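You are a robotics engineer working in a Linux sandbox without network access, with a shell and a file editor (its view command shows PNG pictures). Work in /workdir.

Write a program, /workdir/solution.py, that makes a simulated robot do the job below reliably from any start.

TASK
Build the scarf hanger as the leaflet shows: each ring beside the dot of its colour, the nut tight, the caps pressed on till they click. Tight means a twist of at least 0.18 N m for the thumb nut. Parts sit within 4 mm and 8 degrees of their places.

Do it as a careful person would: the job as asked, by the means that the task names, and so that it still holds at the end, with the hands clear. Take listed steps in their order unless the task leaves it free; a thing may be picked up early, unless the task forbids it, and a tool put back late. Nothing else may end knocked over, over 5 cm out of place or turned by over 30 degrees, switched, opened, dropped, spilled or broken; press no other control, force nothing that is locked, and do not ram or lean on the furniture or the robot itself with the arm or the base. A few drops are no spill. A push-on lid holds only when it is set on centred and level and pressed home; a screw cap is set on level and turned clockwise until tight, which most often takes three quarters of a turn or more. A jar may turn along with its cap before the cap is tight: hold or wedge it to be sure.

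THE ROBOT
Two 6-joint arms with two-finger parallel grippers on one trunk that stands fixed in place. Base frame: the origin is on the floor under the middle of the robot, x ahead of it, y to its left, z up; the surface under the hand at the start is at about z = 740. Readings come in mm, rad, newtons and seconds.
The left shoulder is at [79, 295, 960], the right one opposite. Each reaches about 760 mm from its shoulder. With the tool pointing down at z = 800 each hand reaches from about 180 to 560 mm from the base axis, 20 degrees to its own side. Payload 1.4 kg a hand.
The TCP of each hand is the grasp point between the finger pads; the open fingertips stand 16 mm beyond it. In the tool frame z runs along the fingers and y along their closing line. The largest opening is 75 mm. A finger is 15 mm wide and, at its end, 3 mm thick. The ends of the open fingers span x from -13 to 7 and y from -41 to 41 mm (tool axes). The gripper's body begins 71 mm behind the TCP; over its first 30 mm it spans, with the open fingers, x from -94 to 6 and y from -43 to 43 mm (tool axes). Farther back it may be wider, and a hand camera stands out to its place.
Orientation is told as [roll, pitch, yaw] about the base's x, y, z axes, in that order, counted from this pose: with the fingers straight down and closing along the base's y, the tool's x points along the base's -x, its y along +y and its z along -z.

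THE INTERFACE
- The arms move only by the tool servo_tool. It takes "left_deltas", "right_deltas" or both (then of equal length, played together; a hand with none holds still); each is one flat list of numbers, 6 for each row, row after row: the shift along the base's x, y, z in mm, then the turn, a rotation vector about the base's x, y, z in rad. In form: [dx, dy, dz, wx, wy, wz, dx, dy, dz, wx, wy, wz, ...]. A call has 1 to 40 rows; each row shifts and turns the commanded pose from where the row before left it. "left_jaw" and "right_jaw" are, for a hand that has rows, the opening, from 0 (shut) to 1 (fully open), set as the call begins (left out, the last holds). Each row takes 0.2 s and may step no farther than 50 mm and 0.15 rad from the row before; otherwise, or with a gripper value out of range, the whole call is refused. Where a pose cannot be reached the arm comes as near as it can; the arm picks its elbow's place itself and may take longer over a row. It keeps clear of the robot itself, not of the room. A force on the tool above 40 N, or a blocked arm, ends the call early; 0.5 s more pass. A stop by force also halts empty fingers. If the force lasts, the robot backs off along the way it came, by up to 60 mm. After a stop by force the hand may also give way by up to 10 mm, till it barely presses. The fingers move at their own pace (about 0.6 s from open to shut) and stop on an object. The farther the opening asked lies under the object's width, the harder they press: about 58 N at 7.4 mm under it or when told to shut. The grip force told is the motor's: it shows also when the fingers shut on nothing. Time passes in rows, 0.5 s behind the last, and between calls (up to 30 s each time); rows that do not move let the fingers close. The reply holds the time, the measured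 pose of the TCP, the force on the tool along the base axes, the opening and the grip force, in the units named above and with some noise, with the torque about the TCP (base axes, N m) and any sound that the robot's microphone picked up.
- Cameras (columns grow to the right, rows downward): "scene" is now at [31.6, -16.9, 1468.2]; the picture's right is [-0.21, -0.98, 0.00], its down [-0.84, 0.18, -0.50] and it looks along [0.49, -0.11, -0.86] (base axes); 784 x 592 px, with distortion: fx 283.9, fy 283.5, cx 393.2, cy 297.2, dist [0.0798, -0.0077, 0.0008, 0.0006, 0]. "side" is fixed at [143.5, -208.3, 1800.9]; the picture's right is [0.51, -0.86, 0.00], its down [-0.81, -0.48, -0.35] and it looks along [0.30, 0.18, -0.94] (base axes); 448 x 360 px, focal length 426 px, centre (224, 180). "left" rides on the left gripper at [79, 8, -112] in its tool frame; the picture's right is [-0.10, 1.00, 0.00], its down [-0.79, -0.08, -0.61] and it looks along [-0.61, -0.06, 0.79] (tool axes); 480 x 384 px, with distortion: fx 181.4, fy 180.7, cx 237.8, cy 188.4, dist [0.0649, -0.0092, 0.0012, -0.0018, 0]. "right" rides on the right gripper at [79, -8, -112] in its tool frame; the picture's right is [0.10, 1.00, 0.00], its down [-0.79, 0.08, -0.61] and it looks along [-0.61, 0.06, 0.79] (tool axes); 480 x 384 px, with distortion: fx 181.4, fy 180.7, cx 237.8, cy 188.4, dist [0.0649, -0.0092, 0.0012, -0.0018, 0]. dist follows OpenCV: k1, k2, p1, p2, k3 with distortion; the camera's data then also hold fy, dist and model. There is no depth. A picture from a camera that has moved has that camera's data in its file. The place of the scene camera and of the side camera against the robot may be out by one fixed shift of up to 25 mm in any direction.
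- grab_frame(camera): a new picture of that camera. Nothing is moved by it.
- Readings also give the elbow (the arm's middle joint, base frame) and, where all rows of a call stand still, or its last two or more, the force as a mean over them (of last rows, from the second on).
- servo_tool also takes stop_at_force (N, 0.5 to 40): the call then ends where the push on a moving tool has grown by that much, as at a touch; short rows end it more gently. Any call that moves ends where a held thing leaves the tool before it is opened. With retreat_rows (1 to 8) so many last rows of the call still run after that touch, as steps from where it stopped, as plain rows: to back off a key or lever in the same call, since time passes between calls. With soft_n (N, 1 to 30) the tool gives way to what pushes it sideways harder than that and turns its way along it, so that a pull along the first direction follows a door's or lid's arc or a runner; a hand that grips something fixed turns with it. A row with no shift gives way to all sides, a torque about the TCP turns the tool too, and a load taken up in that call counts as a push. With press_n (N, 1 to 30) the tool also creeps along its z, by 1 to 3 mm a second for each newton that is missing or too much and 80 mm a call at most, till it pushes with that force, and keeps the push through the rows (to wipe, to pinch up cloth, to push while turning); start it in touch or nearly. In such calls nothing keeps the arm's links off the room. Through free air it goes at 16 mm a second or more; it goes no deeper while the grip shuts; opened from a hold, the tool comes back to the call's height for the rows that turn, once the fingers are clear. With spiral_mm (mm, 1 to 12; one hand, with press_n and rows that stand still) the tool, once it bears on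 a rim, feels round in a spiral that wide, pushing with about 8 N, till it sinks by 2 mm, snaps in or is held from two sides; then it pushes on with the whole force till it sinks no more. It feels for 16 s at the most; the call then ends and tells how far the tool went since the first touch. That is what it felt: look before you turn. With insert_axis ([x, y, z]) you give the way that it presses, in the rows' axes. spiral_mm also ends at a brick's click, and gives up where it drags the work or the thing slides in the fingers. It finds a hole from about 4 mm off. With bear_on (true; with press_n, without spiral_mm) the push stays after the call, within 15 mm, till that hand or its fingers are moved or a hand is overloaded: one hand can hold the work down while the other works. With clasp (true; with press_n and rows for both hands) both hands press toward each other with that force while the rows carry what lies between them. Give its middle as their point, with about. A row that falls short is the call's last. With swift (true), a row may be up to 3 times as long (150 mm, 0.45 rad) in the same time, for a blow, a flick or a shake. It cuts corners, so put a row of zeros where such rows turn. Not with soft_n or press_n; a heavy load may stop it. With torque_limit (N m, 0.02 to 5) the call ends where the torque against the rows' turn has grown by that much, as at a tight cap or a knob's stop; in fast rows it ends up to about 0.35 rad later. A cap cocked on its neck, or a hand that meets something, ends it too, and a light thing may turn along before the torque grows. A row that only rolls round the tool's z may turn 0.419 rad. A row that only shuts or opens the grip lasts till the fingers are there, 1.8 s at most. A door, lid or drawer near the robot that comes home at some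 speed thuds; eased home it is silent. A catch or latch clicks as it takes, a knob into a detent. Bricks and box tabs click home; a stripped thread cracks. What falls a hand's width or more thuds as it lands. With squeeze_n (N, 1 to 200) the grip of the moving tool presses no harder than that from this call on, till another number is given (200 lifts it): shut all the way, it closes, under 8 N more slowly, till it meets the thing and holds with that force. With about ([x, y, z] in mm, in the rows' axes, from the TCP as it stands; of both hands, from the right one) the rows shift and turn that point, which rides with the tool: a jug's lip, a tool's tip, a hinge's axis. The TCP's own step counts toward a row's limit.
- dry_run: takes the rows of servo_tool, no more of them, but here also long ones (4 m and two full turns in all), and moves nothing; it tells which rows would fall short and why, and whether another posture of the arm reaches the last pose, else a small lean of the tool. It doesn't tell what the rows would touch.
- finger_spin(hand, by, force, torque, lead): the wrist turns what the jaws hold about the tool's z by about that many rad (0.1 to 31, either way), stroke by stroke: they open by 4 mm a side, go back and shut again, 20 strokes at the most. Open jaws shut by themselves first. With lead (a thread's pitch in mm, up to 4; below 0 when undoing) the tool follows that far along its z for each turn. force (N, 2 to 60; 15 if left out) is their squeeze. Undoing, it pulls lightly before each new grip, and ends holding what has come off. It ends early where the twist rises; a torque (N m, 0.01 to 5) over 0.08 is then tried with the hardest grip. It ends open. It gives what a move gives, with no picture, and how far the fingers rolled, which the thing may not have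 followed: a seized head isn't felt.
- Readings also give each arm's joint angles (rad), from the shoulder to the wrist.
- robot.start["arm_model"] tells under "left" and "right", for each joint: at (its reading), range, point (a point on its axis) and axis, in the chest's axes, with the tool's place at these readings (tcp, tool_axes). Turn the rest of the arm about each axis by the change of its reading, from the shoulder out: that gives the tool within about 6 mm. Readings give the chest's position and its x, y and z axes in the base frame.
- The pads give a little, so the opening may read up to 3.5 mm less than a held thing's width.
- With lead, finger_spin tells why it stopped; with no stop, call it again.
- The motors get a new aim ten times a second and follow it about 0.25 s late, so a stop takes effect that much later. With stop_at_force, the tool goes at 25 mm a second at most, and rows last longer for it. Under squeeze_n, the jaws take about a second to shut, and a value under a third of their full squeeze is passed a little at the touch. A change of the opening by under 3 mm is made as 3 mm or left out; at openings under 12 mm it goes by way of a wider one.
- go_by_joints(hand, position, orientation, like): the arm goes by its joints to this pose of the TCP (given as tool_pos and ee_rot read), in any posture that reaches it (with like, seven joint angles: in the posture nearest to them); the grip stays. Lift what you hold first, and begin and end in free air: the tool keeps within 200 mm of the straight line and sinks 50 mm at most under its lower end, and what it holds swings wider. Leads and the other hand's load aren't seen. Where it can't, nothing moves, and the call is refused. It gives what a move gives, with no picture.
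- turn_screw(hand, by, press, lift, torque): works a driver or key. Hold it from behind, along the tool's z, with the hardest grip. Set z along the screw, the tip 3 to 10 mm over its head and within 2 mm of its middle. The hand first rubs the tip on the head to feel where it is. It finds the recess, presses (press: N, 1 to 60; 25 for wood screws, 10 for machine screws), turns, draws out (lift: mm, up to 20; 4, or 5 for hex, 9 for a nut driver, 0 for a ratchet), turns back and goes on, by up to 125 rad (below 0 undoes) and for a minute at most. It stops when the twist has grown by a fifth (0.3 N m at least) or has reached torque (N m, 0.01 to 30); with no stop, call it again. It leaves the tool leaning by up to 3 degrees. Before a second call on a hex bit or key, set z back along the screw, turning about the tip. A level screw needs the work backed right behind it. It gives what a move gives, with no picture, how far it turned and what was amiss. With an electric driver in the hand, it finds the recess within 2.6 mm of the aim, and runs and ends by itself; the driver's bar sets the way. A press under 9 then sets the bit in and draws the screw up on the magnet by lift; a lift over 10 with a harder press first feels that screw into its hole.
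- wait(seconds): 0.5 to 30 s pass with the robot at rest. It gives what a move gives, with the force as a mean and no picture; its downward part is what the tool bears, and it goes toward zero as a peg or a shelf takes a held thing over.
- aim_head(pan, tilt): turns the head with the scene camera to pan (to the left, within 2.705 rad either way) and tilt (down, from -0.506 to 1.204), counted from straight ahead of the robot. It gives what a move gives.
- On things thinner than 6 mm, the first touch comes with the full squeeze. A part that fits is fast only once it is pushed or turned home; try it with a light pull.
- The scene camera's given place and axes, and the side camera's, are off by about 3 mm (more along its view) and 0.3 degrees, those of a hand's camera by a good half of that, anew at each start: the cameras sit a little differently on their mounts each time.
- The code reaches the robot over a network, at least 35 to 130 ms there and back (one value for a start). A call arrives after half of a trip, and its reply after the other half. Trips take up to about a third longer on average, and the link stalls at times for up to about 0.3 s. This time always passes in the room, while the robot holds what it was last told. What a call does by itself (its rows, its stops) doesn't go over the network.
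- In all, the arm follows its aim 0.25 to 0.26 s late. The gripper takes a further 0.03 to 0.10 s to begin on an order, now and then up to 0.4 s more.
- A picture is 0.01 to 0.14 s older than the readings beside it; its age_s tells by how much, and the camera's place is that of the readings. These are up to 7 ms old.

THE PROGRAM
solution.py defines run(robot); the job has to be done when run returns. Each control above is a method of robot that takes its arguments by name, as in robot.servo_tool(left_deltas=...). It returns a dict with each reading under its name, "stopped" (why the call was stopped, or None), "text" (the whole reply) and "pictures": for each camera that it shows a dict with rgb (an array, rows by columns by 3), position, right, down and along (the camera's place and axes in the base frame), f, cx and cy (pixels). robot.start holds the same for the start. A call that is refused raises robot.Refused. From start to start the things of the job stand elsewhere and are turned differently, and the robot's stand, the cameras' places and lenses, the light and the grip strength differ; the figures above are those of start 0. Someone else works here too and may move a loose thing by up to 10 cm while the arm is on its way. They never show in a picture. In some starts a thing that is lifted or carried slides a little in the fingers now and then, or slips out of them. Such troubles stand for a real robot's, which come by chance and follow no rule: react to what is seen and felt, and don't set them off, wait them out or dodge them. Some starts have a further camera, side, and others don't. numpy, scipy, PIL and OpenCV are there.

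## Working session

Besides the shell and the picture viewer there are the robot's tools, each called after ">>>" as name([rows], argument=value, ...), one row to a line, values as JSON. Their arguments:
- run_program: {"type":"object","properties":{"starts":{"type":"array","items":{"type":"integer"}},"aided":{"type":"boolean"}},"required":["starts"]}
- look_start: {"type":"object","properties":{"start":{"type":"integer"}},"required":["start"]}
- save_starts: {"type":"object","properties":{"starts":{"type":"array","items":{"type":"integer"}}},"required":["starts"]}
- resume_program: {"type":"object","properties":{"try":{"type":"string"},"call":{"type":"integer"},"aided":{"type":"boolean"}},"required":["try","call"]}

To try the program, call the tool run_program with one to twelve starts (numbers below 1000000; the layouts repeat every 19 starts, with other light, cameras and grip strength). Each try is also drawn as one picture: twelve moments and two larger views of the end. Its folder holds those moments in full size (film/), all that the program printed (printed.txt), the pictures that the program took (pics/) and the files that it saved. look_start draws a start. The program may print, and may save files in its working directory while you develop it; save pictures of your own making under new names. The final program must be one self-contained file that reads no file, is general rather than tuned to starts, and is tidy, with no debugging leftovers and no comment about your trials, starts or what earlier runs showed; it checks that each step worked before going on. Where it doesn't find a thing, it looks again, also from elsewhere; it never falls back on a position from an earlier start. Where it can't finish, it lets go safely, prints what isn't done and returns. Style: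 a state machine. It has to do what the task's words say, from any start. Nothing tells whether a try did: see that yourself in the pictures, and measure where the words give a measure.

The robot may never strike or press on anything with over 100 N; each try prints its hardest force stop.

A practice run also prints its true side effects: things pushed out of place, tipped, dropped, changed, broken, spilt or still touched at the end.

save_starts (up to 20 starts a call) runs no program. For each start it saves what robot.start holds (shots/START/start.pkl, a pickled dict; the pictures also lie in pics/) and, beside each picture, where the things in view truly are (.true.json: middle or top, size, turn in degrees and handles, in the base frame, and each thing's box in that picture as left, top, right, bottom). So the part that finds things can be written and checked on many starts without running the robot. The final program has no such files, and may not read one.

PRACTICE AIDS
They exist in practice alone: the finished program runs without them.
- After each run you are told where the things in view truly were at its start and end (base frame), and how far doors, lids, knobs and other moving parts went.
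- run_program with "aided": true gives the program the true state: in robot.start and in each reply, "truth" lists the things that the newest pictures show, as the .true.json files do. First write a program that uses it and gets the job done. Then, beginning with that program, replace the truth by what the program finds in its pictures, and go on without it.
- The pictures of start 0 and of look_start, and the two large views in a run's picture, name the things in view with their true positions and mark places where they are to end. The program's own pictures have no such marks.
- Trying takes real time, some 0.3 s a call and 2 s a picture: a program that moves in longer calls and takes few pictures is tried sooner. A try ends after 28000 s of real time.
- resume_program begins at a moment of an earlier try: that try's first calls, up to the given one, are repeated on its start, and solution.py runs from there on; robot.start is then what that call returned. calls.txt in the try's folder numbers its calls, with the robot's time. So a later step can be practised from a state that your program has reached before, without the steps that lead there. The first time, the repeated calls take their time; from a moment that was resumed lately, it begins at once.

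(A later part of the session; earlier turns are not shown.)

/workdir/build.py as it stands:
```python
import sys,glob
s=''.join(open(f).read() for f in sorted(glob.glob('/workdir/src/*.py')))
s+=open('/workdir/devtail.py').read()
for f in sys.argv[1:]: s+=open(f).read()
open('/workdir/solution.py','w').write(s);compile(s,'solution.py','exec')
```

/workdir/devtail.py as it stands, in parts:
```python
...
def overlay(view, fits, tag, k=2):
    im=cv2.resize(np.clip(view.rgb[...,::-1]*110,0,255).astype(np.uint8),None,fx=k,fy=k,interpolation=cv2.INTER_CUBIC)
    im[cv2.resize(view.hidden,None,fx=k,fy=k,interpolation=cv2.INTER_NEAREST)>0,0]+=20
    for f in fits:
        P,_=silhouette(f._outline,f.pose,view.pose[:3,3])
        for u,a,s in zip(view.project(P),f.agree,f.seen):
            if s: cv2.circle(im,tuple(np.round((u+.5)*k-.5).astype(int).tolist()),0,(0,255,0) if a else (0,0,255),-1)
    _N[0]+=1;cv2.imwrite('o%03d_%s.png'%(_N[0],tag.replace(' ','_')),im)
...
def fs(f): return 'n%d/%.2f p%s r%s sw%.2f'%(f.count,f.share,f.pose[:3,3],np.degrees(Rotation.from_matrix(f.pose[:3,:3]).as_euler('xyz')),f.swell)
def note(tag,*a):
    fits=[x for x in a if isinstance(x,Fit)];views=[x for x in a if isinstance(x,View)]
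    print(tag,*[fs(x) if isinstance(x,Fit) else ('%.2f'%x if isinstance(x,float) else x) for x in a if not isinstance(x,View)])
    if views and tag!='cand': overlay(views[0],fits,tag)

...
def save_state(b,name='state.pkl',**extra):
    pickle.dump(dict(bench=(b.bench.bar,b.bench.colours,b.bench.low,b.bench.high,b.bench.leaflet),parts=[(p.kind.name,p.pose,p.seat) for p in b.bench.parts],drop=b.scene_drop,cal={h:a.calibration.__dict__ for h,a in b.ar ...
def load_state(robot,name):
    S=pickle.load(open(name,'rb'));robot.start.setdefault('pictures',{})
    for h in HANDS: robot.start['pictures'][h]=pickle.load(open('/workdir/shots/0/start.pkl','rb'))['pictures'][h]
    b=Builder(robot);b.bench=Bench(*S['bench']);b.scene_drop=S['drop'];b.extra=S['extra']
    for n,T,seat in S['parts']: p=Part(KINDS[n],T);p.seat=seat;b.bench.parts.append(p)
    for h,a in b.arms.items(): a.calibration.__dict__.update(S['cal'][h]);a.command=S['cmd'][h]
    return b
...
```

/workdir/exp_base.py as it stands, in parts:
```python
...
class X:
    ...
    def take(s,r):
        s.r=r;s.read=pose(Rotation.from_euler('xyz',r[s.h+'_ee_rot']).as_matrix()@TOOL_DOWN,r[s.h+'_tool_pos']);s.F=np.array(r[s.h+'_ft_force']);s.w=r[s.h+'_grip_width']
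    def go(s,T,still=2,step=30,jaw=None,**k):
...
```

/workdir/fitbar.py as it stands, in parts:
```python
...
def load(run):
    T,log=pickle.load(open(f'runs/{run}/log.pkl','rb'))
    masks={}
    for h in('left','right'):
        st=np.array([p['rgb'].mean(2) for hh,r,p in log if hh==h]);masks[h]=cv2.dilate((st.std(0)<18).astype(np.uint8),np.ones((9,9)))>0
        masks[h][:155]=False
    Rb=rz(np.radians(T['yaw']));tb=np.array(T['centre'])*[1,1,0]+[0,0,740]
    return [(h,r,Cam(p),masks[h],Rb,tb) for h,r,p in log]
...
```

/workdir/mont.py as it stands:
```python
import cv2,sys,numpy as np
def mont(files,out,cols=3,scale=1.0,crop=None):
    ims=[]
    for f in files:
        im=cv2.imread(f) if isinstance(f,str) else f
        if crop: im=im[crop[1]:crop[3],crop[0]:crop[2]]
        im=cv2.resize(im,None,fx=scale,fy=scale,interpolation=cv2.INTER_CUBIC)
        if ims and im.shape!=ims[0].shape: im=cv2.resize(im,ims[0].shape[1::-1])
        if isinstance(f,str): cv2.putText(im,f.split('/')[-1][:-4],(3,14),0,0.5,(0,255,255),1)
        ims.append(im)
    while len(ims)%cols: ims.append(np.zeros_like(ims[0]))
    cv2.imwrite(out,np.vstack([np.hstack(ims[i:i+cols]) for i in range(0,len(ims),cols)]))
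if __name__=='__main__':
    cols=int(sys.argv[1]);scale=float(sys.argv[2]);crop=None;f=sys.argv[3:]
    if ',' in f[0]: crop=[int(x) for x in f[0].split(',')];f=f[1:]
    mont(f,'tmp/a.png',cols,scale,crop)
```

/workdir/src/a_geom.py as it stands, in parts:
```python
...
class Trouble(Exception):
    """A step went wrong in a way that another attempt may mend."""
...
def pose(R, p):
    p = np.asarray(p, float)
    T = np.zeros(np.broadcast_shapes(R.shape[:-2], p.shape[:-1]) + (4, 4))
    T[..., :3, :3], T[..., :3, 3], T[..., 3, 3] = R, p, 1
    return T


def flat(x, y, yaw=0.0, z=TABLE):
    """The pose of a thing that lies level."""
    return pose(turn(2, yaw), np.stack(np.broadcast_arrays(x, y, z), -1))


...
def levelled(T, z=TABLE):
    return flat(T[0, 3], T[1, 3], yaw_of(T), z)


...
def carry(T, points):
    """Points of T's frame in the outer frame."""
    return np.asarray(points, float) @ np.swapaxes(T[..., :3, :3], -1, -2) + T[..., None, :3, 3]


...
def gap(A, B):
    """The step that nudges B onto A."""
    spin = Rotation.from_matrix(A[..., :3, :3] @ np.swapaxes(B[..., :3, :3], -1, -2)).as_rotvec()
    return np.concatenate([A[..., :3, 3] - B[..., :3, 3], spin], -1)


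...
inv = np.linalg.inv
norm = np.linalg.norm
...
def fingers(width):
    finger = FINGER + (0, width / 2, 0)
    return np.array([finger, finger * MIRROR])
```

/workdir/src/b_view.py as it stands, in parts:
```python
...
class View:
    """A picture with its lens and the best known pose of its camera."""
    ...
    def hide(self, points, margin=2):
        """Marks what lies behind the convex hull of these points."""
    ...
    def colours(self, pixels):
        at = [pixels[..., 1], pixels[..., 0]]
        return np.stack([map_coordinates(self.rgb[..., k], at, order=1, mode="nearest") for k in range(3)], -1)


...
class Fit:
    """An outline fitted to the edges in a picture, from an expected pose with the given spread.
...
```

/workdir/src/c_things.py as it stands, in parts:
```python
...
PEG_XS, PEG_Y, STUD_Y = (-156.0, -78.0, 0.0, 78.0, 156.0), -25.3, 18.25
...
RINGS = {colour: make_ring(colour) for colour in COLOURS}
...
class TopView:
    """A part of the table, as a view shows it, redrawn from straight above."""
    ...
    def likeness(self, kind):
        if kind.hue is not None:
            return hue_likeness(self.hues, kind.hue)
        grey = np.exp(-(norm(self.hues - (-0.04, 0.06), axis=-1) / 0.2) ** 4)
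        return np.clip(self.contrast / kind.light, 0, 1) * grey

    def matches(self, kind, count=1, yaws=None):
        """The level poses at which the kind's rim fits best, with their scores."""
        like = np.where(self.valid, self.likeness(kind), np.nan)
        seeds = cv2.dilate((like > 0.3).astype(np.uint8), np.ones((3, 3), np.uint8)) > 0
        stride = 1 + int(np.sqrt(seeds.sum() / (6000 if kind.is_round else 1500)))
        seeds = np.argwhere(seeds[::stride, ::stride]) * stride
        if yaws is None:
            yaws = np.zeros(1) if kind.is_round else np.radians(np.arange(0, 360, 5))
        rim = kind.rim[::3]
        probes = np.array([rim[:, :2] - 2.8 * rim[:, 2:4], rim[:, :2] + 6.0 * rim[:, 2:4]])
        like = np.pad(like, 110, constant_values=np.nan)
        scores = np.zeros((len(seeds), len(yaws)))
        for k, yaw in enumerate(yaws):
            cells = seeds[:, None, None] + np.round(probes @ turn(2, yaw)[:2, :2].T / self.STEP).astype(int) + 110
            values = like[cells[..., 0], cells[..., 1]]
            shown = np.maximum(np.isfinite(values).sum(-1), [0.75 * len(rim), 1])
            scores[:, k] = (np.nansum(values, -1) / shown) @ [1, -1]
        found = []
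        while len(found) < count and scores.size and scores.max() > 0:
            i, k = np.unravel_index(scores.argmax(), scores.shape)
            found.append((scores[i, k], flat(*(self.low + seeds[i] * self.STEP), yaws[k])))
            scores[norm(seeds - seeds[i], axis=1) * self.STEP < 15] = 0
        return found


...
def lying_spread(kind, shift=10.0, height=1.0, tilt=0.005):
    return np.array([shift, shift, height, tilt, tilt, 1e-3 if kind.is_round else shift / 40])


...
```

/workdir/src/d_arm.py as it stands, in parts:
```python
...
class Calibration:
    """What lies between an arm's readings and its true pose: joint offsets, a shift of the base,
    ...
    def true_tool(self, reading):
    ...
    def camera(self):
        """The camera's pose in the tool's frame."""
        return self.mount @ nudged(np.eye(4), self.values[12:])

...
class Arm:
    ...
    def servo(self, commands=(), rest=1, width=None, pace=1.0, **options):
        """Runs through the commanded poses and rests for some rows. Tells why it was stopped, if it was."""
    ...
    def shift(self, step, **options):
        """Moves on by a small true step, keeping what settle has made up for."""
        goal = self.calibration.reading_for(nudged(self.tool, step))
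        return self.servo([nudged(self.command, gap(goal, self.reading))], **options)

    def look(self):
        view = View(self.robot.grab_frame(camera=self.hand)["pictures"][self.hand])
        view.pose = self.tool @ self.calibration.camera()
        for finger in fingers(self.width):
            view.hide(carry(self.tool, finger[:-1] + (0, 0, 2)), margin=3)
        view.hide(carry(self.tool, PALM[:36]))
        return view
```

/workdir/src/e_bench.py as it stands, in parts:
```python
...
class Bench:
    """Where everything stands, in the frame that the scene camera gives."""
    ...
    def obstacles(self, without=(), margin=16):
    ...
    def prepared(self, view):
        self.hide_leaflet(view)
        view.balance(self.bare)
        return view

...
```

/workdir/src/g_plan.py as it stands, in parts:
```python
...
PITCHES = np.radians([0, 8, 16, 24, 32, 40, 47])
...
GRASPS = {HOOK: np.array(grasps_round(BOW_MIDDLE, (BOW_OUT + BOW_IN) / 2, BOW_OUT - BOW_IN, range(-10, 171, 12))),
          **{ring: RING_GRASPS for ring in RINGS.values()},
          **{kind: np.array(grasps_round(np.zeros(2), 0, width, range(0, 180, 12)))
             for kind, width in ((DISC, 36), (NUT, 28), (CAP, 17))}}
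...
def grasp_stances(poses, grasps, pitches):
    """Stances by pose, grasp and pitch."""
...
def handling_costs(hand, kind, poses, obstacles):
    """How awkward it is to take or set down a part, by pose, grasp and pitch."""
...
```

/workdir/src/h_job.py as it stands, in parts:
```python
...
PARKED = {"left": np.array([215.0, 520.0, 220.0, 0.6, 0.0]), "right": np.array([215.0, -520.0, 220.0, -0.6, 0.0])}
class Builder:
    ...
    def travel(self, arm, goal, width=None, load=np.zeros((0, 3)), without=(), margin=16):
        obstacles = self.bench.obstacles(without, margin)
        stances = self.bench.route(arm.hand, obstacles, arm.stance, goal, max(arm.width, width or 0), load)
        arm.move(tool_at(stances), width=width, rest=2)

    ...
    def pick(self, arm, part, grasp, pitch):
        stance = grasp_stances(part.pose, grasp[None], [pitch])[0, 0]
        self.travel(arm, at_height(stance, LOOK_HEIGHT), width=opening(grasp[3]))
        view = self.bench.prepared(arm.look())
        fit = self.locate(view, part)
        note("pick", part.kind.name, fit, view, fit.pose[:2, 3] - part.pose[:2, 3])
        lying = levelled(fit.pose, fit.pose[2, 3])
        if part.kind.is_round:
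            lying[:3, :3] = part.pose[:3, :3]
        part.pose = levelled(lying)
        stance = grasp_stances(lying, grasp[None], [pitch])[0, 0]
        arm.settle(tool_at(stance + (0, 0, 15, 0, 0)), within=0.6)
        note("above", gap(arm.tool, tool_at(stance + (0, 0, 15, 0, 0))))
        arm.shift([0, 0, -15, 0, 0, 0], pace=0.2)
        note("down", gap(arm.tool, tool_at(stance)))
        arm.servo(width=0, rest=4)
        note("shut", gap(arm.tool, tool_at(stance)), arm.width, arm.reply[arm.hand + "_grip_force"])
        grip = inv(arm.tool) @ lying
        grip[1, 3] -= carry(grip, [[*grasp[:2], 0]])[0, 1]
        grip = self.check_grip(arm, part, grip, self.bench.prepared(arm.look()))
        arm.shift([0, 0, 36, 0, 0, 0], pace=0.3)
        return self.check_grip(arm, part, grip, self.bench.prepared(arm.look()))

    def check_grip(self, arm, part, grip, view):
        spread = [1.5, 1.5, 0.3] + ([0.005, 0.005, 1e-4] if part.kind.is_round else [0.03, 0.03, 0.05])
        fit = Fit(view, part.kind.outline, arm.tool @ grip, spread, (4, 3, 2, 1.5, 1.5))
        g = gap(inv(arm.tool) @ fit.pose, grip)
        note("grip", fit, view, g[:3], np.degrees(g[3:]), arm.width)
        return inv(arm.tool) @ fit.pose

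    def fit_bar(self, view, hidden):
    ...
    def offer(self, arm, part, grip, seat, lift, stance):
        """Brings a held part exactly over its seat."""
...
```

>>> run_program(starts=[0,14], aided=true)

```text
start 0: the program ran to its end; ended at 80 s after 34 calls; force stops 0; side effects: none; picture: runs/007_start0/film.png
truly, at the start (base frame, mm): hanger bar middle [427.0, -65.0, 755.0], turned -92.0 degrees; hanger ring middle [535.0, -438.0, 746.0], turned -109.0 degrees; hanger ring middle [620.0, -326.0, 746.0], turned -138.0 degrees; hanger ring middle [355.0, -356.0, 746.0], turned 175.0 degrees; hanger ring middle [386.0, -476.0, 746.0], turned -160.0 degrees; hanger ring middle [503.0, -322.0, 746.0], turned -73.0 degrees; hanger hook middle [526.0, 339.0, 746.0], turned -13.0 degrees; clamp disc middle [627.0, 311.0, 744.0], turned 93.0 degrees; thumb nut middle [647.0, 221.0, 746.0], turned -97.0 degrees; ring cap middle [432.0, 214.0, 747.0], turned -59.0 degrees; ring cap middle [372.0, 210.0, 747.0], turned 65.0 degrees; ring cap middle [358.0, 253.0, 747.0], turned -59.0 degrees; ring cap middle [406.0, 255.0, 747.0], turned 57.0 degrees; ring cap middle [371.0, 328.0, 747.0], turned -154.0 degrees; lip balm middle [290.0, -675.0, 772.0], turned -90.0 degrees; rolled undercap middle [210.0, -675.0, 775.0], turned -90.0 degrees
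truly, at the end (base frame, mm): hanger bar middle [427.0, -65.0, 755.0], turned -92.0 degrees; hanger ring middle [535.0, -438.0, 746.0], turned -109.0 degrees; hanger ring middle [620.0, -326.0, 746.0], turned -138.0 degrees; hanger ring middle [355.0, -356.0, 746.0], turned 175.0 degrees; hanger ring middle [386.0, -476.0, 746.0], turned -160.0 degrees; hanger ring middle [503.0, -322.0, 746.0], turned -73.0 degrees; hanger hook middle [526.0, 339.0, 746.0], turned -13.0 degrees; clamp disc middle [627.0, 311.0, 744.0], turned 93.0 degrees; thumb nut middle [647.0, 221.0, 746.0], turned -97.0 degrees; ring cap middle [432.0, 214.0, 747.0], turned -59.0 degrees; ring cap middle [372.0, 210.0, 747.0], turned 65.0 degrees; ring cap middle [358.0, 253.0, 747.0], turned -59.0 degrees; ring cap middle [406.0, 255.0, 747.0], turned 57.0 degrees; ring cap middle [371.0, 328.0, 747.0], turned -154.0 degrees; red tape gun middle [224.0, 534.0, 769.0], turned 10.0 degrees; rolled undercap middle [210.0, -675.0, 775.0], turned -90.0 degrees
truly, parts that move: brown carton right wall turns from 90 (shut) to 0 (open) degrees: 2 at the start, 2 to 2 on the way, 2 at the end
[ 312.35 -518.22] [707.35 421.78] ['pink', 'orange', 'green', 'blue', 'purple'] -8.784342451631346 [439.35 -60.22] [('hook', array([537.87, 342.66])), ('clamp disc', array([639.96, 316.03])), ('thumb nut', array([660.9 , 224.18])), ('cap', array([419.14, 259.23])), ('cap', array([371.24, 257.23])), ('cap', array([384.15, 332.53])), ('cap', array([385.49, 214.37])), ('cap', array([445.46, 218.41])), ('pink ring', array([ 548.  , -433.94])), ('orange ring', array([ 633.04, -321.91])), ('green ring', array([ 367.84, -352.01])), ('blue ring', array([ 398.89, -472.05])), ('purple ring', array([ 516.65, -317.88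]))]
bar left n194/0.83 p[418.4  -77.93 746.5 ] r[ -0.09  -3.02 -90.74] sw-0.00
calib 0.06
bar left n186/0.90 p[440.03 -62.09 738.94] r[  0.47  -0.13 -91.69] sw-0.04
calib 1.26
bar left n153/0.86 p[438.62 -58.37 738.4 ] r[ -0.22   0.26 -91.97] sw0.01
calib 2.51
bar left n127/0.84 p[438.35 -60.26 737.9 ] r[ -0.19   0.14 -91.65] sw-0.01
calib 3.01
bar left n106/0.83 p[440.82 -61.42 739.38] r[ -0.38  -0.28 -91.74] sw0.03
calib 4.11
bar left n158/0.77 p[440.63 -59.71 739.58] r[  0.14  -0.1  -91.9 ] sw-0.02
calib 4.54
bar left n247/0.86 p[440.05 -60.89 740.99] r[ -0.08  -0.18 -91.85] sw0.02
calib 4.47
left [ 0.28 -0.95 -0.82  1.01  0.33 -0.77  1.01  0.09 -0.23  1.2   1.69  0.93  0.11 -1.95  1.32  0.4   0.25  1.04]
bar right n148/0.81 p[418.38 -73.94 730.57] r[ -2.29  -0.94 -93.23] sw-0.00
calib 0.06
bar right n221/0.84 p[439.38 -61.92 740.17] r[  0.15  -0.13 -91.83] sw-0.06
calib 1.15
bar right n210/0.78 p[439.97 -60.85 739.57] r[  0.01  -0.09 -91.9 ] sw-0.04
calib 1.70
bar right n154/0.77 p[440.51 -63.2  737.11] r[ -0.2   -0.59 -92.51] sw-0.01
calib 4.31
bar right n167/0.94 p[438.56 -59.06 739.26] r[ -0.81  -0.09 -91.94] sw-0.01
calib 4.69
bar right n203/0.86 p[438.14 -57.7  740.66] r[ -0.6    0.49 -91.65] sw-0.02
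calib 5.72
bar right n158/0.92 p[440.41 -60.79 741.  ] r[  0.41   0.07 -91.73] sw-0.04
calib 6.00
right [ 0.07 -1.56  1.17 -1.14 -0.11  0.75  0.4   0.34  0.66  2.1   0.73 -0.38 -0.92  0.33 -0.46  0.62  0.48  0.15]

start 14: the program ran to its end; ended at 83 s after 34 calls; force stops 0; side effects: none; picture: runs/007_start14/film.png
truly, at the start (base frame, mm): hanger bar middle [440.0, -3.0, 755.0], turned -90.0 degrees; hanger ring middle [484.0, -406.0, 746.0], turned 9.0 degrees; hanger ring middle [609.0, -337.0, 746.0], turned -119.0 degrees; hanger ring middle [396.0, -277.0, 746.0], turned 19.0 degrees; hanger ring middle [369.0, -402.0, 746.0], turned -150.0 degrees; hanger ring middle [497.0, -303.0, 746.0], turned -86.0 degrees; hanger hook middle [603.0, 378.0, 746.0], turned 63.0 degrees; clamp disc middle [455.0, 393.0, 744.0], turned -165.0 degrees; thumb nut middle [540.0, 289.0, 746.0], turned 11.0 degrees; ring cap middle [359.0, 172.0, 747.0], turned 24.0 degrees; ring cap middle [566.0, 238.0, 747.0], turned -81.0 degrees; ring cap middle [343.0, 338.0, 747.0], turned 68.0 degrees; ring cap middle [468.0, 260.0, 747.0], turned 81.0 degrees; ring cap middle [349.0, 425.0, 747.0], turned -90.0 degrees; red tape gun middle [224.0, 584.0, 769.0], turned 10.0 degrees; leaflet middle [625.0, -21.0, 888.0], turned -94.0 degrees
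truly, at the end (base frame, mm): hanger bar middle [440.0, -3.0, 755.0], turned -90.0 degrees; hanger ring middle [484.0, -406.0, 746.0], turned 9.0 degrees; hanger ring middle [609.0, -337.0, 746.0], turned -119.0 degrees; hanger ring middle [396.0, -277.0, 746.0], turned 19.0 degrees; hanger ring middle [369.0, -402.0, 746.0], turned -150.0 degrees; hanger ring middle [497.0, -303.0, 746.0], turned -86.0 degrees; hanger hook middle [603.0, 378.0, 746.0], turned 63.0 degrees; clamp disc middle [455.0, 393.0, 744.0], turned -165.0 degrees; thumb nut middle [540.0, 289.0, 746.0], turned 11.0 degrees; ring cap middle [359.0, 172.0, 747.0], turned 24.0 degrees; ring cap middle [566.0, 238.0, 747.0], turned -81.0 degrees; ring cap middle [343.0, 338.0, 747.0], turned 68.0 degrees; ring cap middle [468.0, 260.0, 747.0], turned 81.0 degrees; ring cap middle [349.0, 425.0, 747.0], turned -90.0 degrees; red tape gun middle [224.0, 584.0, 769.0], turned 10.0 degrees; rolled undercap middle [210.0, -625.0, 775.0], turned -90.0 degrees
truly, parts that move: brown carton right wall turns from 90 (shut) to 0 (open) degrees: 2 at the start, 2 to 2 on the way, 2 at the end
[ 302.87 -485.25] [697.87 452.75] ['pink', 'orange', 'green', 'blue', 'purple'] -8.304281863847791 [443.87 -15.25] [('hook', array([606.51, 362.86])), ('clamp disc', array([459.65, 378.85])), ('thumb nut', array([545.38, 275.55])), ('cap', array([571.11, 223.77])), ('cap', array([348.48, 323.62])), ('cap', array([473.05, 245.63])), ('cap', array([354.78, 410.45])), ('cap', array([364.13, 158.05])), ('pink ring', array([ 488.28, -418.02])), ('orange ring', array([ 612.15, -349.49])), ('green ring', array([ 400.78, -289.21])), ('blue ring', array([ 373.21, -414.47])), ('purple ring', array([ 502.03, -315.8 ]))]
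bar left n175/0.80 p[437.44  -4.89 736.97] r[ -0.33  -1.31 -88.31] sw-0.03
calib 0.05
bar left n124/0.92 p[445.35 -13.56 739.55] r[ -0.02  -0.31 -90.33] sw-0.02
calib 1.10
bar left n131/0.87 p[445.45 -14.7  738.55] r[  0.03   0.51 -90.33] sw0.02
calib 1.96
bar left n203/0.83 p[444.78 -15.93 740.83] r[  0.16  -0.04 -90.5 ] sw-0.01
calib 2.29
bar left n157/0.80 p[441.93 -17.97 740.16] r[ -0.31  -0.34 -90.7 ] sw0.05
calib 4.69
bar left n152/0.84 p[442.55 -15.73 740.22] r[ -0.19   0.03 -90.39] sw-0.04
calib 4.19
bar left n150/0.81 p[444.53 -15.26 739.27] r[ -0.32  -0.14 -90.21] sw0.00
calib 4.41
left [-0.92 -1.23  0.56  0.08  0.6  -0.59  0.54 -0.63  0.22  0.83  0.8  -0.16  0.76  0.46  0.18  1.44 -0.32  0.25]
bar right n172/0.82 p[439.32   7.34 745.97] r[  2.4    0.96 -90.65] sw-0.01
calib 0.13
bar right n140/0.85 p[444.98 -14.83 739.84] r[ -0.01  -0.12 -90.62] sw0.03
calib 1.38
bar right n131/0.93 p[448.32 -17.67 739.09] r[  0.39  -0.41 -89.94] sw-0.02
calib 3.74
bar right n116/0.93 p[443.59 -15.52 739.94] r[ -0.05   0.16 -90.09] sw0.01
calib 4.03
bar right n169/0.95 p[443.2  -16.59 736.65] r[ -0.49  -0.56 -90.48] sw0.01
calib 5.77
bar right n201/0.87 p[442.39 -12.43 740.38] r[ -0.53   0.38 -90.23] sw-0.02
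calib 5.63
bar right n181/0.87 p[444.65 -14.48 741.39] r[  0.67   0.11 -90.1 ] sw0.02
calib 5.68
right [-1.23 -1.05  0.73  0.86  1.    0.23  0.74 -0.66  0.04  1.66 -0.8  -0.02  0.39  0.29 -0.37  1.23 -0.87 -0.68]
```

```bash
cd /workdir; tail -2 runs/007_start0/calls.txt runs/007_start14/calls.txt; cat > x2.py <<'E'
def direct(b,hand,part,seat,only=None):
    ob=b.bench.obstacles([part]);k=part.kind
    c=handling_costs(hand,k,np.array([part.pose,b.bench.bar@seat]),ob)
    if only is not None: c[:,~only(GRASPS[k])]=np.inf
    if k.is_round:
        p=int((c[0].min(0)+c[1].min(0)).argmin());yaw=lambda T:grasp_stances(T,GRASPS[k],PITCHES)[:,p,3]
        g0=int(c[0][:,p].argmin());g1=int(c[1][:,p].argmin())
    else:
        g0,p=np.unravel_index((c[0]+c[1]).argmin(),c[0].shape);g1=g0
    print('PLAN',k.name,GRASPS[k][g0],PITCHES[p],c[0][g0,p],c[1][g1,p])
    return GRASPS[k][g0],PITCHES[p],grasp_stances(b.bench.bar@seat,GRASPS[k][g1][None],[PITCHES[p]])[0,0]
def F(a): return np.array(a.reply.get(a.hand+'_mean force',a.reply[a.hand+'_ft_force']))
def ring(b,hand,colour,only):
    a=b.arms[hand];part=[p for p in b.bench.parts if p.kind is RINGS[colour]][0];seat=flat(PEG_XS[b.bench.colours.index(colour)],PEG_Y,0,0)
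    g,p,st=direct(b,hand,part,seat,only);grip=b.pick(a,part,g,p);lift=11.7
    grip,tool=b.offer(a,part,grip,seat,lift,st)
    for d in(7,lift+3-7):
        a.shift([0,0,-d,0,0,0],pace=.1,rest=2);print('sunk',gap(a.tool,tool)[:3],F(a))
        b.check_grip(a,part,grip,b.bench.prepared(a.look()))
    a.servo(width=g[3]+9,rest=3);a.shift([0,0,35,0,0,0],pace=.3)
    part.pose=b.bench.bar@seat;part.seat=1;v=b.bench.prepared(a.look());f=b.fit_bar(v,[(p.kind,p.pose) for p in b.bench.parts])
    r=Fit(v,part.kind.outline,f.pose@seat,[3,3,3,.1,.1,.1]);g=gap(inv(f.pose)@r.pose,seat);note('seated',r,v,g[:3],np.degrees(g[3:]))
def run(robot):
    b=load_state(robot,'/workdir/runs/007_start0/state.pkl')
    ring(b,'right','green',lambda g:g[:,3]>20)
    ring(b,'right','blue',lambda g:g[:,3]<20)
    b.travel(b.arms['right'],PARKED['right']);save_state(b)
E
python3 build.py x2.py
```

```text
tail: option used in invalid context -- 2
```

```bash
cd /workdir; tail -n 2 runs/007_start0/calls.txt runs/007_start14/calls.txt
```

```text
==> runs/007_start0/calls.txt <==
33 71.6 s grab_frame
34 80.3 s servo_tool

==> runs/007_start14/calls.txt <==
33 74.0 s grab_frame
34 82.8 s servo_tool
```

>>> resume_program(try="007_start0", call=34, aided=true)

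```text
start 0: the program crashed; ended at 85 s after 2 calls; force stops 0; side effects: none; picture: runs/008_start0/film.png
truly, at the start (base frame, mm): hanger bar middle [427.0, -65.0, 755.0], turned -92.0 degrees; hanger ring middle [535.0, -438.0, 746.0], turned -109.0 degrees; hanger ring middle [620.0, -326.0, 746.0], turned -138.0 degrees; hanger ring middle [355.0, -356.0, 746.0], turned 175.0 degrees; hanger ring middle [386.0, -476.0, 746.0], turned -160.0 degrees; hanger ring middle [503.0, -322.0, 746.0], turned -73.0 degrees; hanger hook middle [526.0, 339.0, 746.0], turned -13.0 degrees; clamp disc middle [627.0, 311.0, 744.0], turned 93.0 degrees; thumb nut middle [647.0, 221.0, 746.0], turned -97.0 degrees; ring cap middle [432.0, 214.0, 747.0], turned -59.0 degrees; ring cap middle [372.0, 210.0, 747.0], turned 65.0 degrees; ring cap middle [358.0, 253.0, 747.0], turned -59.0 degrees; ring cap middle [406.0, 255.0, 747.0], turned 57.0 degrees; ring cap middle [371.0, 328.0, 747.0], turned -154.0 degrees; lip balm middle [290.0, -675.0, 772.0], turned -90.0 degrees; rolled undercap middle [210.0, -675.0, 775.0], turned -90.0 degrees
truly, at the end (base frame, mm): hanger bar middle [427.0, -65.0, 755.0], turned -92.0 degrees; hanger ring middle [535.0, -438.0, 746.0], turned -109.0 degrees; hanger ring middle [620.0, -326.0, 746.0], turned -138.0 degrees; hanger ring middle [408.0, -360.0, 746.0], turned 174.0 degrees; hanger ring middle [386.0, -476.0, 746.0], turned -160.0 degrees; hanger ring middle [503.0, -322.0, 746.0], turned -73.0 degrees; hanger hook middle [526.0, 339.0, 746.0], turned -13.0 degrees; clamp disc middle [627.0, 311.0, 744.0], turned 93.0 degrees; thumb nut middle [647.0, 221.0, 746.0], turned -97.0 degrees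; ring cap middle [432.0, 214.0, 747.0], turned -59.0 degrees; ring cap middle [372.0, 210.0, 747.0], turned 65.0 degrees; ring cap middle [358.0, 253.0, 747.0], turned -59.0 degrees; ring cap middle [406.0, 255.0, 747.0], turned 57.0 degrees; ring cap middle [371.0, 328.0, 747.0], turned -154.0 degrees; red tape gun middle [224.0, 534.0, 769.0], turned 10.0 degrees; brown carton right wall middle [190.0, 760.0, 744.0], turned to 2.0 degrees (shut 90.0, open 0.0)
truly, parts that move: brown carton right wall turns from 90 (shut) to 0 (open) degrees: 2 at the start, 2 to 2 on the way, 2 at the end
PLAN green ring [  0.   -43.2    1.57  57.6 ] 0.0 0.0 0.0
Traceback (most recent call last):
  File "solution.py", line 1117, in run
    ring(b,'right','green',lambda g:g[:,3]>20)
    ~~~~^^^^^^^^^^^^^^^^^^^^^^^^^^^^^^^^^^^^^^
  File "solution.py", line 1107, in ring
    g,p,st=direct(b,hand,part,seat,only);grip=b.pick(a,part,g,p);lift=11.7
                                              ~~~~~~^^^^^^^^^^^^
  File "solution.py", line 1004, in pick
    fit = self.locate(view, part)
  File "solution.py", line 997, in locate
    raise Trouble(f"the {part.kind.name} is not where it was")
<run_path>.Trouble: the green ring is not where it was
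```

```bash
cd /workdir; ls runs/008_start0/pics | tail -n 4; cp $(ls runs/008_start0/pics/*right.png | tail -n 1) tmp/a.png
```

```text
048_right.json
048_right.png
```

View /workdir/tmp/a.png

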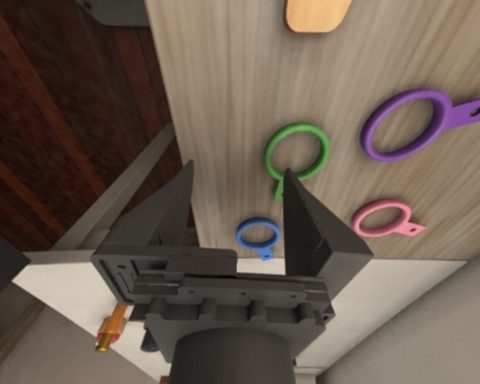

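```bash
cd /workdir; python3 - <<'E'
s=open('src/c_things.py').read()
s=s.replace('''        seeds = cv2.dilate((like > 0.3).astype(np.uint8), np.ones((3, 3), np.uint8)) > 0
''','''        distance = cv2.distanceTransform((~(like > 0.3)).astype(np.uint8), cv2.DIST_L2, 3) * self.STEP
        seeds = distance < np.where(self.valid, 3, 8 if kind.is_round else 25)
''')
open('src/c_things.py','w').write(s)
s=open('src/h_job.py').read()
s=s.replace('''        part.pose = levelled(lying)
''','''        moved = norm(gap(lying, part.pose) * [1, 1, 0, 0, 0, 50])
        part.pose = levelled(lying)
        if moved > 10:
            raise Trouble(f"the {part.kind.name} lies elsewhere than it did")
''')
open('src/h_job.py','w').write(s)
s=open('x2.py').read()
s=s.replace("    g,p,st=direct(b,hand,part,seat,only);grip=b.pick(a,part,g,p);lift=11.7\n","""    for k in range(3):
        try: g,p,st=direct(b,hand,part,seat,only);grip=b.pick(a,part,g,p);break
        except Trouble as e: print(e)
    lift=11.7
""")
open('x2.py','w').write(s)
E
python3 build.py x2.py
```

```text
(no output)
```

>>> resume_program(try="007_start0", call=34)

```text
start 0: the program crashed; ended at 88 s after 6 calls; force stops 0; side effects: none; picture: runs/009_start0/film.png
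truly, at the start (base frame, mm): hanger bar middle [427.0, -65.0, 755.0], turned -92.0 degrees; hanger ring middle [535.0, -438.0, 746.0], turned -109.0 degrees; hanger ring middle [620.0, -326.0, 746.0], turned -138.0 degrees; hanger ring middle [355.0, -356.0, 746.0], turned 175.0 degrees; hanger ring middle [386.0, -476.0, 746.0], turned -160.0 degrees; hanger ring middle [503.0, -322.0, 746.0], turned -73.0 degrees; hanger hook middle [526.0, 339.0, 746.0], turned -13.0 degrees; clamp disc middle [627.0, 311.0, 744.0], turned 93.0 degrees; thumb nut middle [647.0, 221.0, 746.0], turned -97.0 degrees; ring cap middle [432.0, 214.0, 747.0], turned -59.0 degrees; ring cap middle [372.0, 210.0, 747.0], turned 65.0 degrees; ring cap middle [358.0, 253.0, 747.0], turned -59.0 degrees; ring cap middle [406.0, 255.0, 747.0], turned 57.0 degrees; ring cap middle [371.0, 328.0, 747.0], turned -154.0 degrees; lip balm middle [290.0, -675.0, 772.0], turned -90.0 degrees; rolled undercap middle [210.0, -675.0, 775.0], turned -90.0 degrees
truly, at the end (base frame, mm): hanger bar middle [427.0, -65.0, 755.0], turned -92.0 degrees; hanger ring middle [535.0, -438.0, 746.0], turned -109.0 degrees; hanger ring middle [620.0, -326.0, 746.0], turned -138.0 degrees; hanger ring middle [408.0, -360.0, 746.0], turned 174.0 degrees; hanger ring middle [386.0, -476.0, 746.0], turned -160.0 degrees; hanger ring middle [503.0, -322.0, 746.0], turned -73.0 degrees; hanger hook middle [526.0, 339.0, 746.0], turned -13.0 degrees; clamp disc middle [627.0, 311.0, 744.0], turned 93.0 degrees; thumb nut middle [647.0, 221.0, 746.0], turned -97.0 degrees; ring cap middle [432.0, 214.0, 747.0], turned -59.0 degrees; ring cap middle [372.0, 210.0, 747.0], turned 65.0 degrees; ring cap middle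 [358.0, 253.0, 747.0], turned -59.0 degrees; ring cap middle [406.0, 255.0, 747.0], turned 57.0 degrees; ring cap middle [371.0, 328.0, 747.0], turned -154.0 degrees; red tape gun middle [224.0, 534.0, 769.0], turned 10.0 degrees; brown carton right wall middle [190.0, 760.0, 744.0], turned to 2.0 degrees (shut 90.0, open 0.0)
truly, parts that move: brown carton right wall turns from 90 (shut) to 0 (open) degrees: 2 at the start, 2 to 2 on the way, 2 at the end
PLAN green ring [  0.   -43.2    1.57  57.6 ] 0.0 0.0 0.0
the green ring is not where it was
PLAN green ring [  0.   -43.2    1.57  57.6 ] 0.0 0.0 0.0
the green ring is not where it was
PLAN green ring [  0.   -43.2    1.57  57.6 ] 0.0 0.0 0.0
the green ring is not where it was
Traceback (most recent call last):
  File "solution.py", line 1124, in run
    ring(b,'right','green',lambda g:g[:,3]>20)
    ~~~~^^^^^^^^^^^^^^^^^^^^^^^^^^^^^^^^^^^^^^
  File "solution.py", line 1115, in ring
    grip,tool=b.offer(a,part,grip,seat,lift,st)
                             ^^^^
UnboundLocalError: cannot access local variable 'grip' where it is not associated with a value
```

```bash
cd /workdir; cat >> devtail.py <<'E'
class Recorder:
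    def __init__(s,robot):
        s.robot=robot;s.start=robot.start;s.Refused=robot.Refused;s.f=open('calls.pkl','wb');pickle.dump(dict(robot.start),s.f);s.n=0
    def __getattr__(s,name):
        def call(**k):
            r=getattr(s.robot,name)(**k);s.n+=1;pickle.dump((name,k,dict(r)),s.f);s.f.flush();return r
        return call
class Replay:
    class Refused(Exception): pass
    def __init__(s,path): s.f=open(path,'rb');s.start=pickle.load(s.f);s.n=0
    def __getattr__(s,name):
        def call(**k):
            n,kk,r=pickle.load(s.f);s.n+=1
            if n!=name: raise EOFError('diverged at %d %s %s'%(s.n,n,name))
            return r
        return call
E
cat > rp.py <<'E'
"""python3 rp.py RUN_DIR [extra files]: replay offline with the current sources"""
import sys,glob,os
s=''.join(open(f).read() for f in sorted(glob.glob('/workdir/src/*.py')))+open('/workdir/devtail.py').read()
for f in sys.argv[2:]: s+=open(f).read()
open('/workdir/tmp/rp_sol.py','w').write(s);path=os.path.abspath(sys.argv[1])+'/calls.pkl'
os.system('rm -rf /workdir/tmp/rp');os.makedirs('/workdir/tmp/rp');os.chdir('/workdir/tmp/rp');exec(compile(s,'/workdir/tmp/rp_sol.py','exec'))
Recorder=lambda r:r
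try: run(Replay(path))
except EOFError as e: print('END',e)
E
python3 - <<'E'
import glob
for f in sorted(glob.glob('/workdir/src/*.py')): exec(open(f).read())
exec(open('/workdir/devtail.py').read())
import json,os
os.chdir('/workdir/tmp')
S=pickle.load(open('/workdir/runs/007_start0/state.pkl','rb'));bench=Bench(*S['bench']);c=Calibration('right',None);c.__dict__.update(S['cal']['right'])
j=json.load(open('/workdir/runs/008_start0/pics/048_right.json'));j['rgb']=cv2.imread('/workdir/runs/008_start0/pics/048_right.png')[...,::-1]
v=View(j);t=c.true_tool(v.pose@inv(c.mount));v.pose=t@c.camera()
for f in fingers(73): v.hide(carry(t,f[:-1]+(0,0,2)),3)
bench.prepared(v);k=RINGS['green'];top=TopView(v,(250,-460),(480,-240))
for sc,T in top.matches(k,3):
    f=Fit(v,k.outline,T,lying_spread(k,6,1.5),(5,3,2,1.5,1.5));print(sc,fs(f));overlay(v,[f],'t')
print(top.hues[top.likeness(k)>.1].mean(0),top.likeness(k).max());cv2.imwrite('b.png',np.nan_to_num(top.likeness(k))*255)
E
```

```text
0.988324518556948 n30/0.34 p[ 416.94 -383.67  741.12] r[  0.02   0.01 174.5 ] sw-0.10
0.9712428590830635 n36/0.47 p[ 436.04 -381.02  740.95] r[   0.02   -0.04 -159.56] sw-0.05
0.35790322224299115 n7/0.10 p[ 397.9  -360.52  740.17] r[ 0.    0.01 57.99] sw-0.04
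[-0.38 -0.33] 0.9999999[ WARN:0@0.505] global loadsave.cpp:1063 imwrite_ Unsupported depth image for selected encoder is fallbacked to CV_8U.
```

```bash
cd /workdir; python3 mont.py 2 4 500,220,700,420 tmp/o001_t.png tmp/o002_t.png
```

```text
(no output)
```

View /workdir/tmp/a.png

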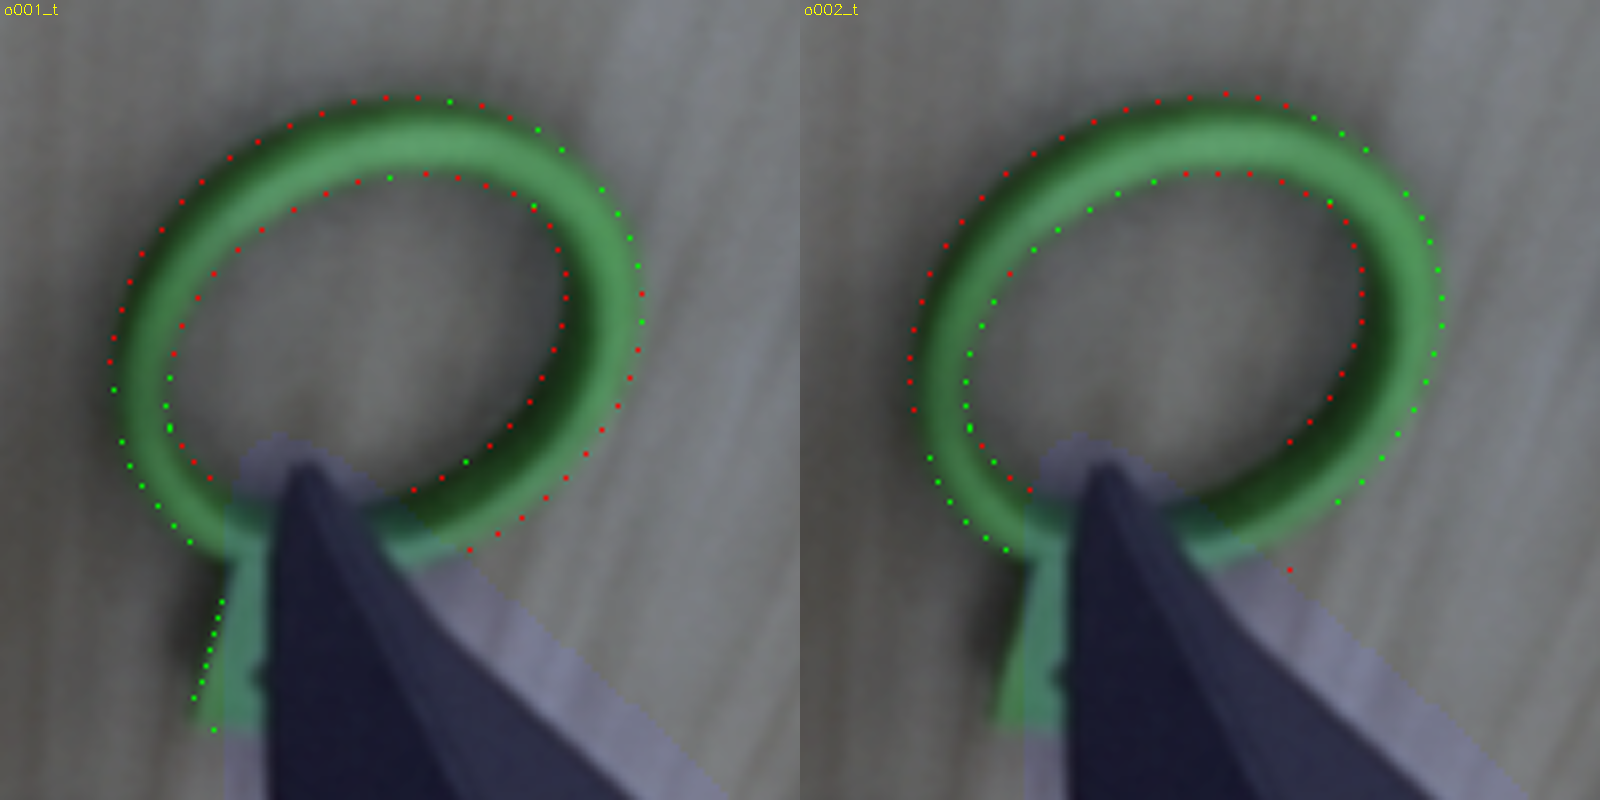

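```bash
cd /workdir; cat shp1.py | head -60; python3 - <<'E'
import pickle
LL,RL=pickle.load(open('/workdir/runs/005_start14/log.pkl','rb'))
print([e[1] for e in LL+RL if e[0]=='pic'])
E
```

```text
exec(open('shp0.py').read().split("if __name__")[0])
DARK=-np.ones(3)/3
def ring(s):
    t=np.array([-.7,1,-.3]);w=(0,11,s['r0'],s['r1']);tab=(s['tb'],s['tt'],0,0);c=(0,-s['D']);a=s['tw'];e=s['te']
    return np.vstack([arc(c,s['R'],44,w,t,(120,420)),arc(c,s['Ri'],36,w,t,(120,420),True),line((a,-13),(a,e-1),8,tab,t),line((a-1,e),(1-a,e),6,tab,t),line((-a,e-1),(-a,-13),8,tab,t),arc((0,0),s['h'],12,mark(s['tt']),np.array([0,.5,0]),hollow=True)])
RS=dict(r0=2.,r1=2.5,tb=7.,tt=11.,D=43.,tw=9.,te=10.,R=29.,Ri=23.,h=3.2)
def hook(s):
    w=(0,11,s['r0'],s['r1']);tab=(s['tb'],s['tt'],0,0);c=np.array([0,s['C']]);a=s['tw'];e=s['te'];R,Ri=s['R'],s['Ri']
    A=np.array([s['ax'],51.]);B=np.array([s['bx'],41.]);d=(A-B)/norm(A-B);n=np.array([d[1],-d[0]])*(R-Ri)/2
    return np.vstack([arc(c,R,44,w,DARK,(-25,185)),arc(c,Ri,32,w,DARK,(-25,185),True),line(B+n,A+n,6,w,DARK),line(A-n,B-n,6,w,DARK),
      line((a,1-e),(a,27),12,tab,DARK),line((1-a,-e),(a-1,-e),6,tab,DARK),line((-a,27),(-a,1-e),12,tab,DARK),arc((0,0),s['h'],12,mark(s['tt']),-2*DARK,hollow=True)])
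HS=dict(r0=2.,r1=2.5,tb=7.,tt=11.,C=68.,tw=9.,te=11.,R=29.,Ri=21.,h=3.5,ax=17.,bx=4.)
def disc(s): t=np.array([1,-.8,-.2]);return np.vstack([arc((0,0),s['R'],40,(0,s['H'],s['r0'],s['r1']),t),arc((0,0),s['h'],12,mark(s['H']),np.array([.7,0,0]),hollow=True)])
def nut(s): t=np.array([.6,.4,-1]);return np.vstack([arc((0,0),s['R'],40,(0,s['H'],s['r0'],s['r1']),t),arc((0,0),s['h'],12,mark(s['H']),np.array([.4,.3,0]),hollow=True)])
def cap(s): return arc((0,0),s['R'],32,(s['B'],s['H'],s['r0'],s['r1']),np.array([-.2,0,1.]))
def balance(v):
    m=np.median(v.rgb[20:150,100:380].reshape(-1,3),0);v.rgb=v.rgb/m
def mask(v,T):
    for s in(-1,1): v.hide(carry(T,[(x,s*y,z) for x,y,z in[(0,37.5,17),(7,41,12),(-8,37.5,12),(-60,37.5,-50),(10,37.5,-10),(-10,85,-55),(0,37.5,-70)]]))
for L in PV.values():
    for v,_,T in L: balance(v);mask(v,T)
def joint(name,fn,s,views,T0,fixed=()):
    s=dict(s);keys=[k for k in s if k not in fixed];Ts=[T0]*len(views);sp=np.array([10,10,1,.005,.005,.3 if name in('ring','hook') else .001])
    for it in range(8):
        H=np.eye(len(keys))*.2;b=0;O0=fn(s)
        for i,v in enumerate(views):
            f=Fit(v,O0,T0,sp,(8,5,3,2,1.5) if it==0 else (2,1.5),begin=Ts[i]);Ts[i]=f.pose
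            P,N=silhouette(O0,f.pose,v.pose[:3,3]);seen,off,st,sl=find_edges(v,P,N,O0[:,8:],1.5)
            Js=np.array([((silhouette(fn({**s,k:s[k]+.01}),f.pose,v.pose[:3,3])[0]-P)*sl).sum(1)/.01 for k in keys]).T
            Jp=np.c_[sl,np.cross(P-f.pose[:3,3],sl)];w=(seen&(st>.03))/(.35**2+off**2)
            A=np.linalg.inv((Jp.T*w)@Jp+np.diag(sp**-2.));Bm=(Js.T*w)@Jp
            H=H+(Js.T*w)@Js-Bm@A@Bm.T;b=b+Js.T@(w*off)-Bm@A@(Jp.T@(w*off)+gap(T0,f.pose)*sp**-2.)
        for k,x in zip(keys,np.linalg.solve(H,b)): s[k]+=x
    print(name,{k:round(float(x),2) for k,x in s.items()})
    ims=[]
    for v,T in zip(views,Ts):
        f=Fit(v,fn(s),T0,sp,(2,1.5),begin=T);print('   ',gap(f.pose,T0)[:3],round(f.share,2),f.count,round(f.swell,2),np.median(np.abs(f.misses[f.agree])).round(2))
        u=v.project(silhouette(fn(s),f.pose,v.pose[:3,3])[0]);c=np.round(u.mean(0)).astype(int);h=60 if name in('ring','hook') else 30;k=150/h
        im=cv2.resize(cv2.getRectSubPix(np.clip(v.rgb[...,::-1]*140,0,255).astype(np.uint8),(2*h+1,2*h+1),(float(c[0]),float(c[1]))),(300,300),interpolation=cv2.INTER_CUBIC)
        for q,g in zip(u,f.agree): cv2.circle(im,tuple(np.round((q-c+h+.5)*300/(2*h+1)-.5).astype(int)),1,(0,255,255) if g else (0,0,255),-1)
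        ims.append(im)
    return np.hstack((ims+[0*im]*5)[:5])
def at(x,y,a,dy): return flat(x,y,np.radians(a))@flat(0,dy,0,0)
vs=lambda k:[e[0] for e in PV[k]]
rows=[joint('ring',ring,RS,vs('ring')[:5],at(396,-277,19,31)),joint('hook',hook,HS,vs('hook'),at(603,378,63,-43)),
joint('disc',disc,dict(R=18.,H=9.,r0=.5,r1=1.,h=3.5),vs('disc'),at(455,393,0,0)),joint('nut',nut,dict(R=14.,H=13.,r0=.5,r1=1.,h=3.),vs('nut'),at(540,289,0,0)),
joint('cap',cap,dict(R=8.5,H=13.5,B=10.,r0=1.,r1=3.),vs('cap'),at(468,260,0,0))]
cv2.imwrite('tmp/a.png',np.vstack(rows))
['hook', 'hook', 'hook', 'hook', 'disc', 'disc', 'disc', 'disc', 'disc', 'nut', 'nut', 'nut', 'nut', 'cap', 'cap', 'cap', 'cap', 'cap', 'ring', 'ring', 'ring', 'ring', 'ring', 'ring']
```

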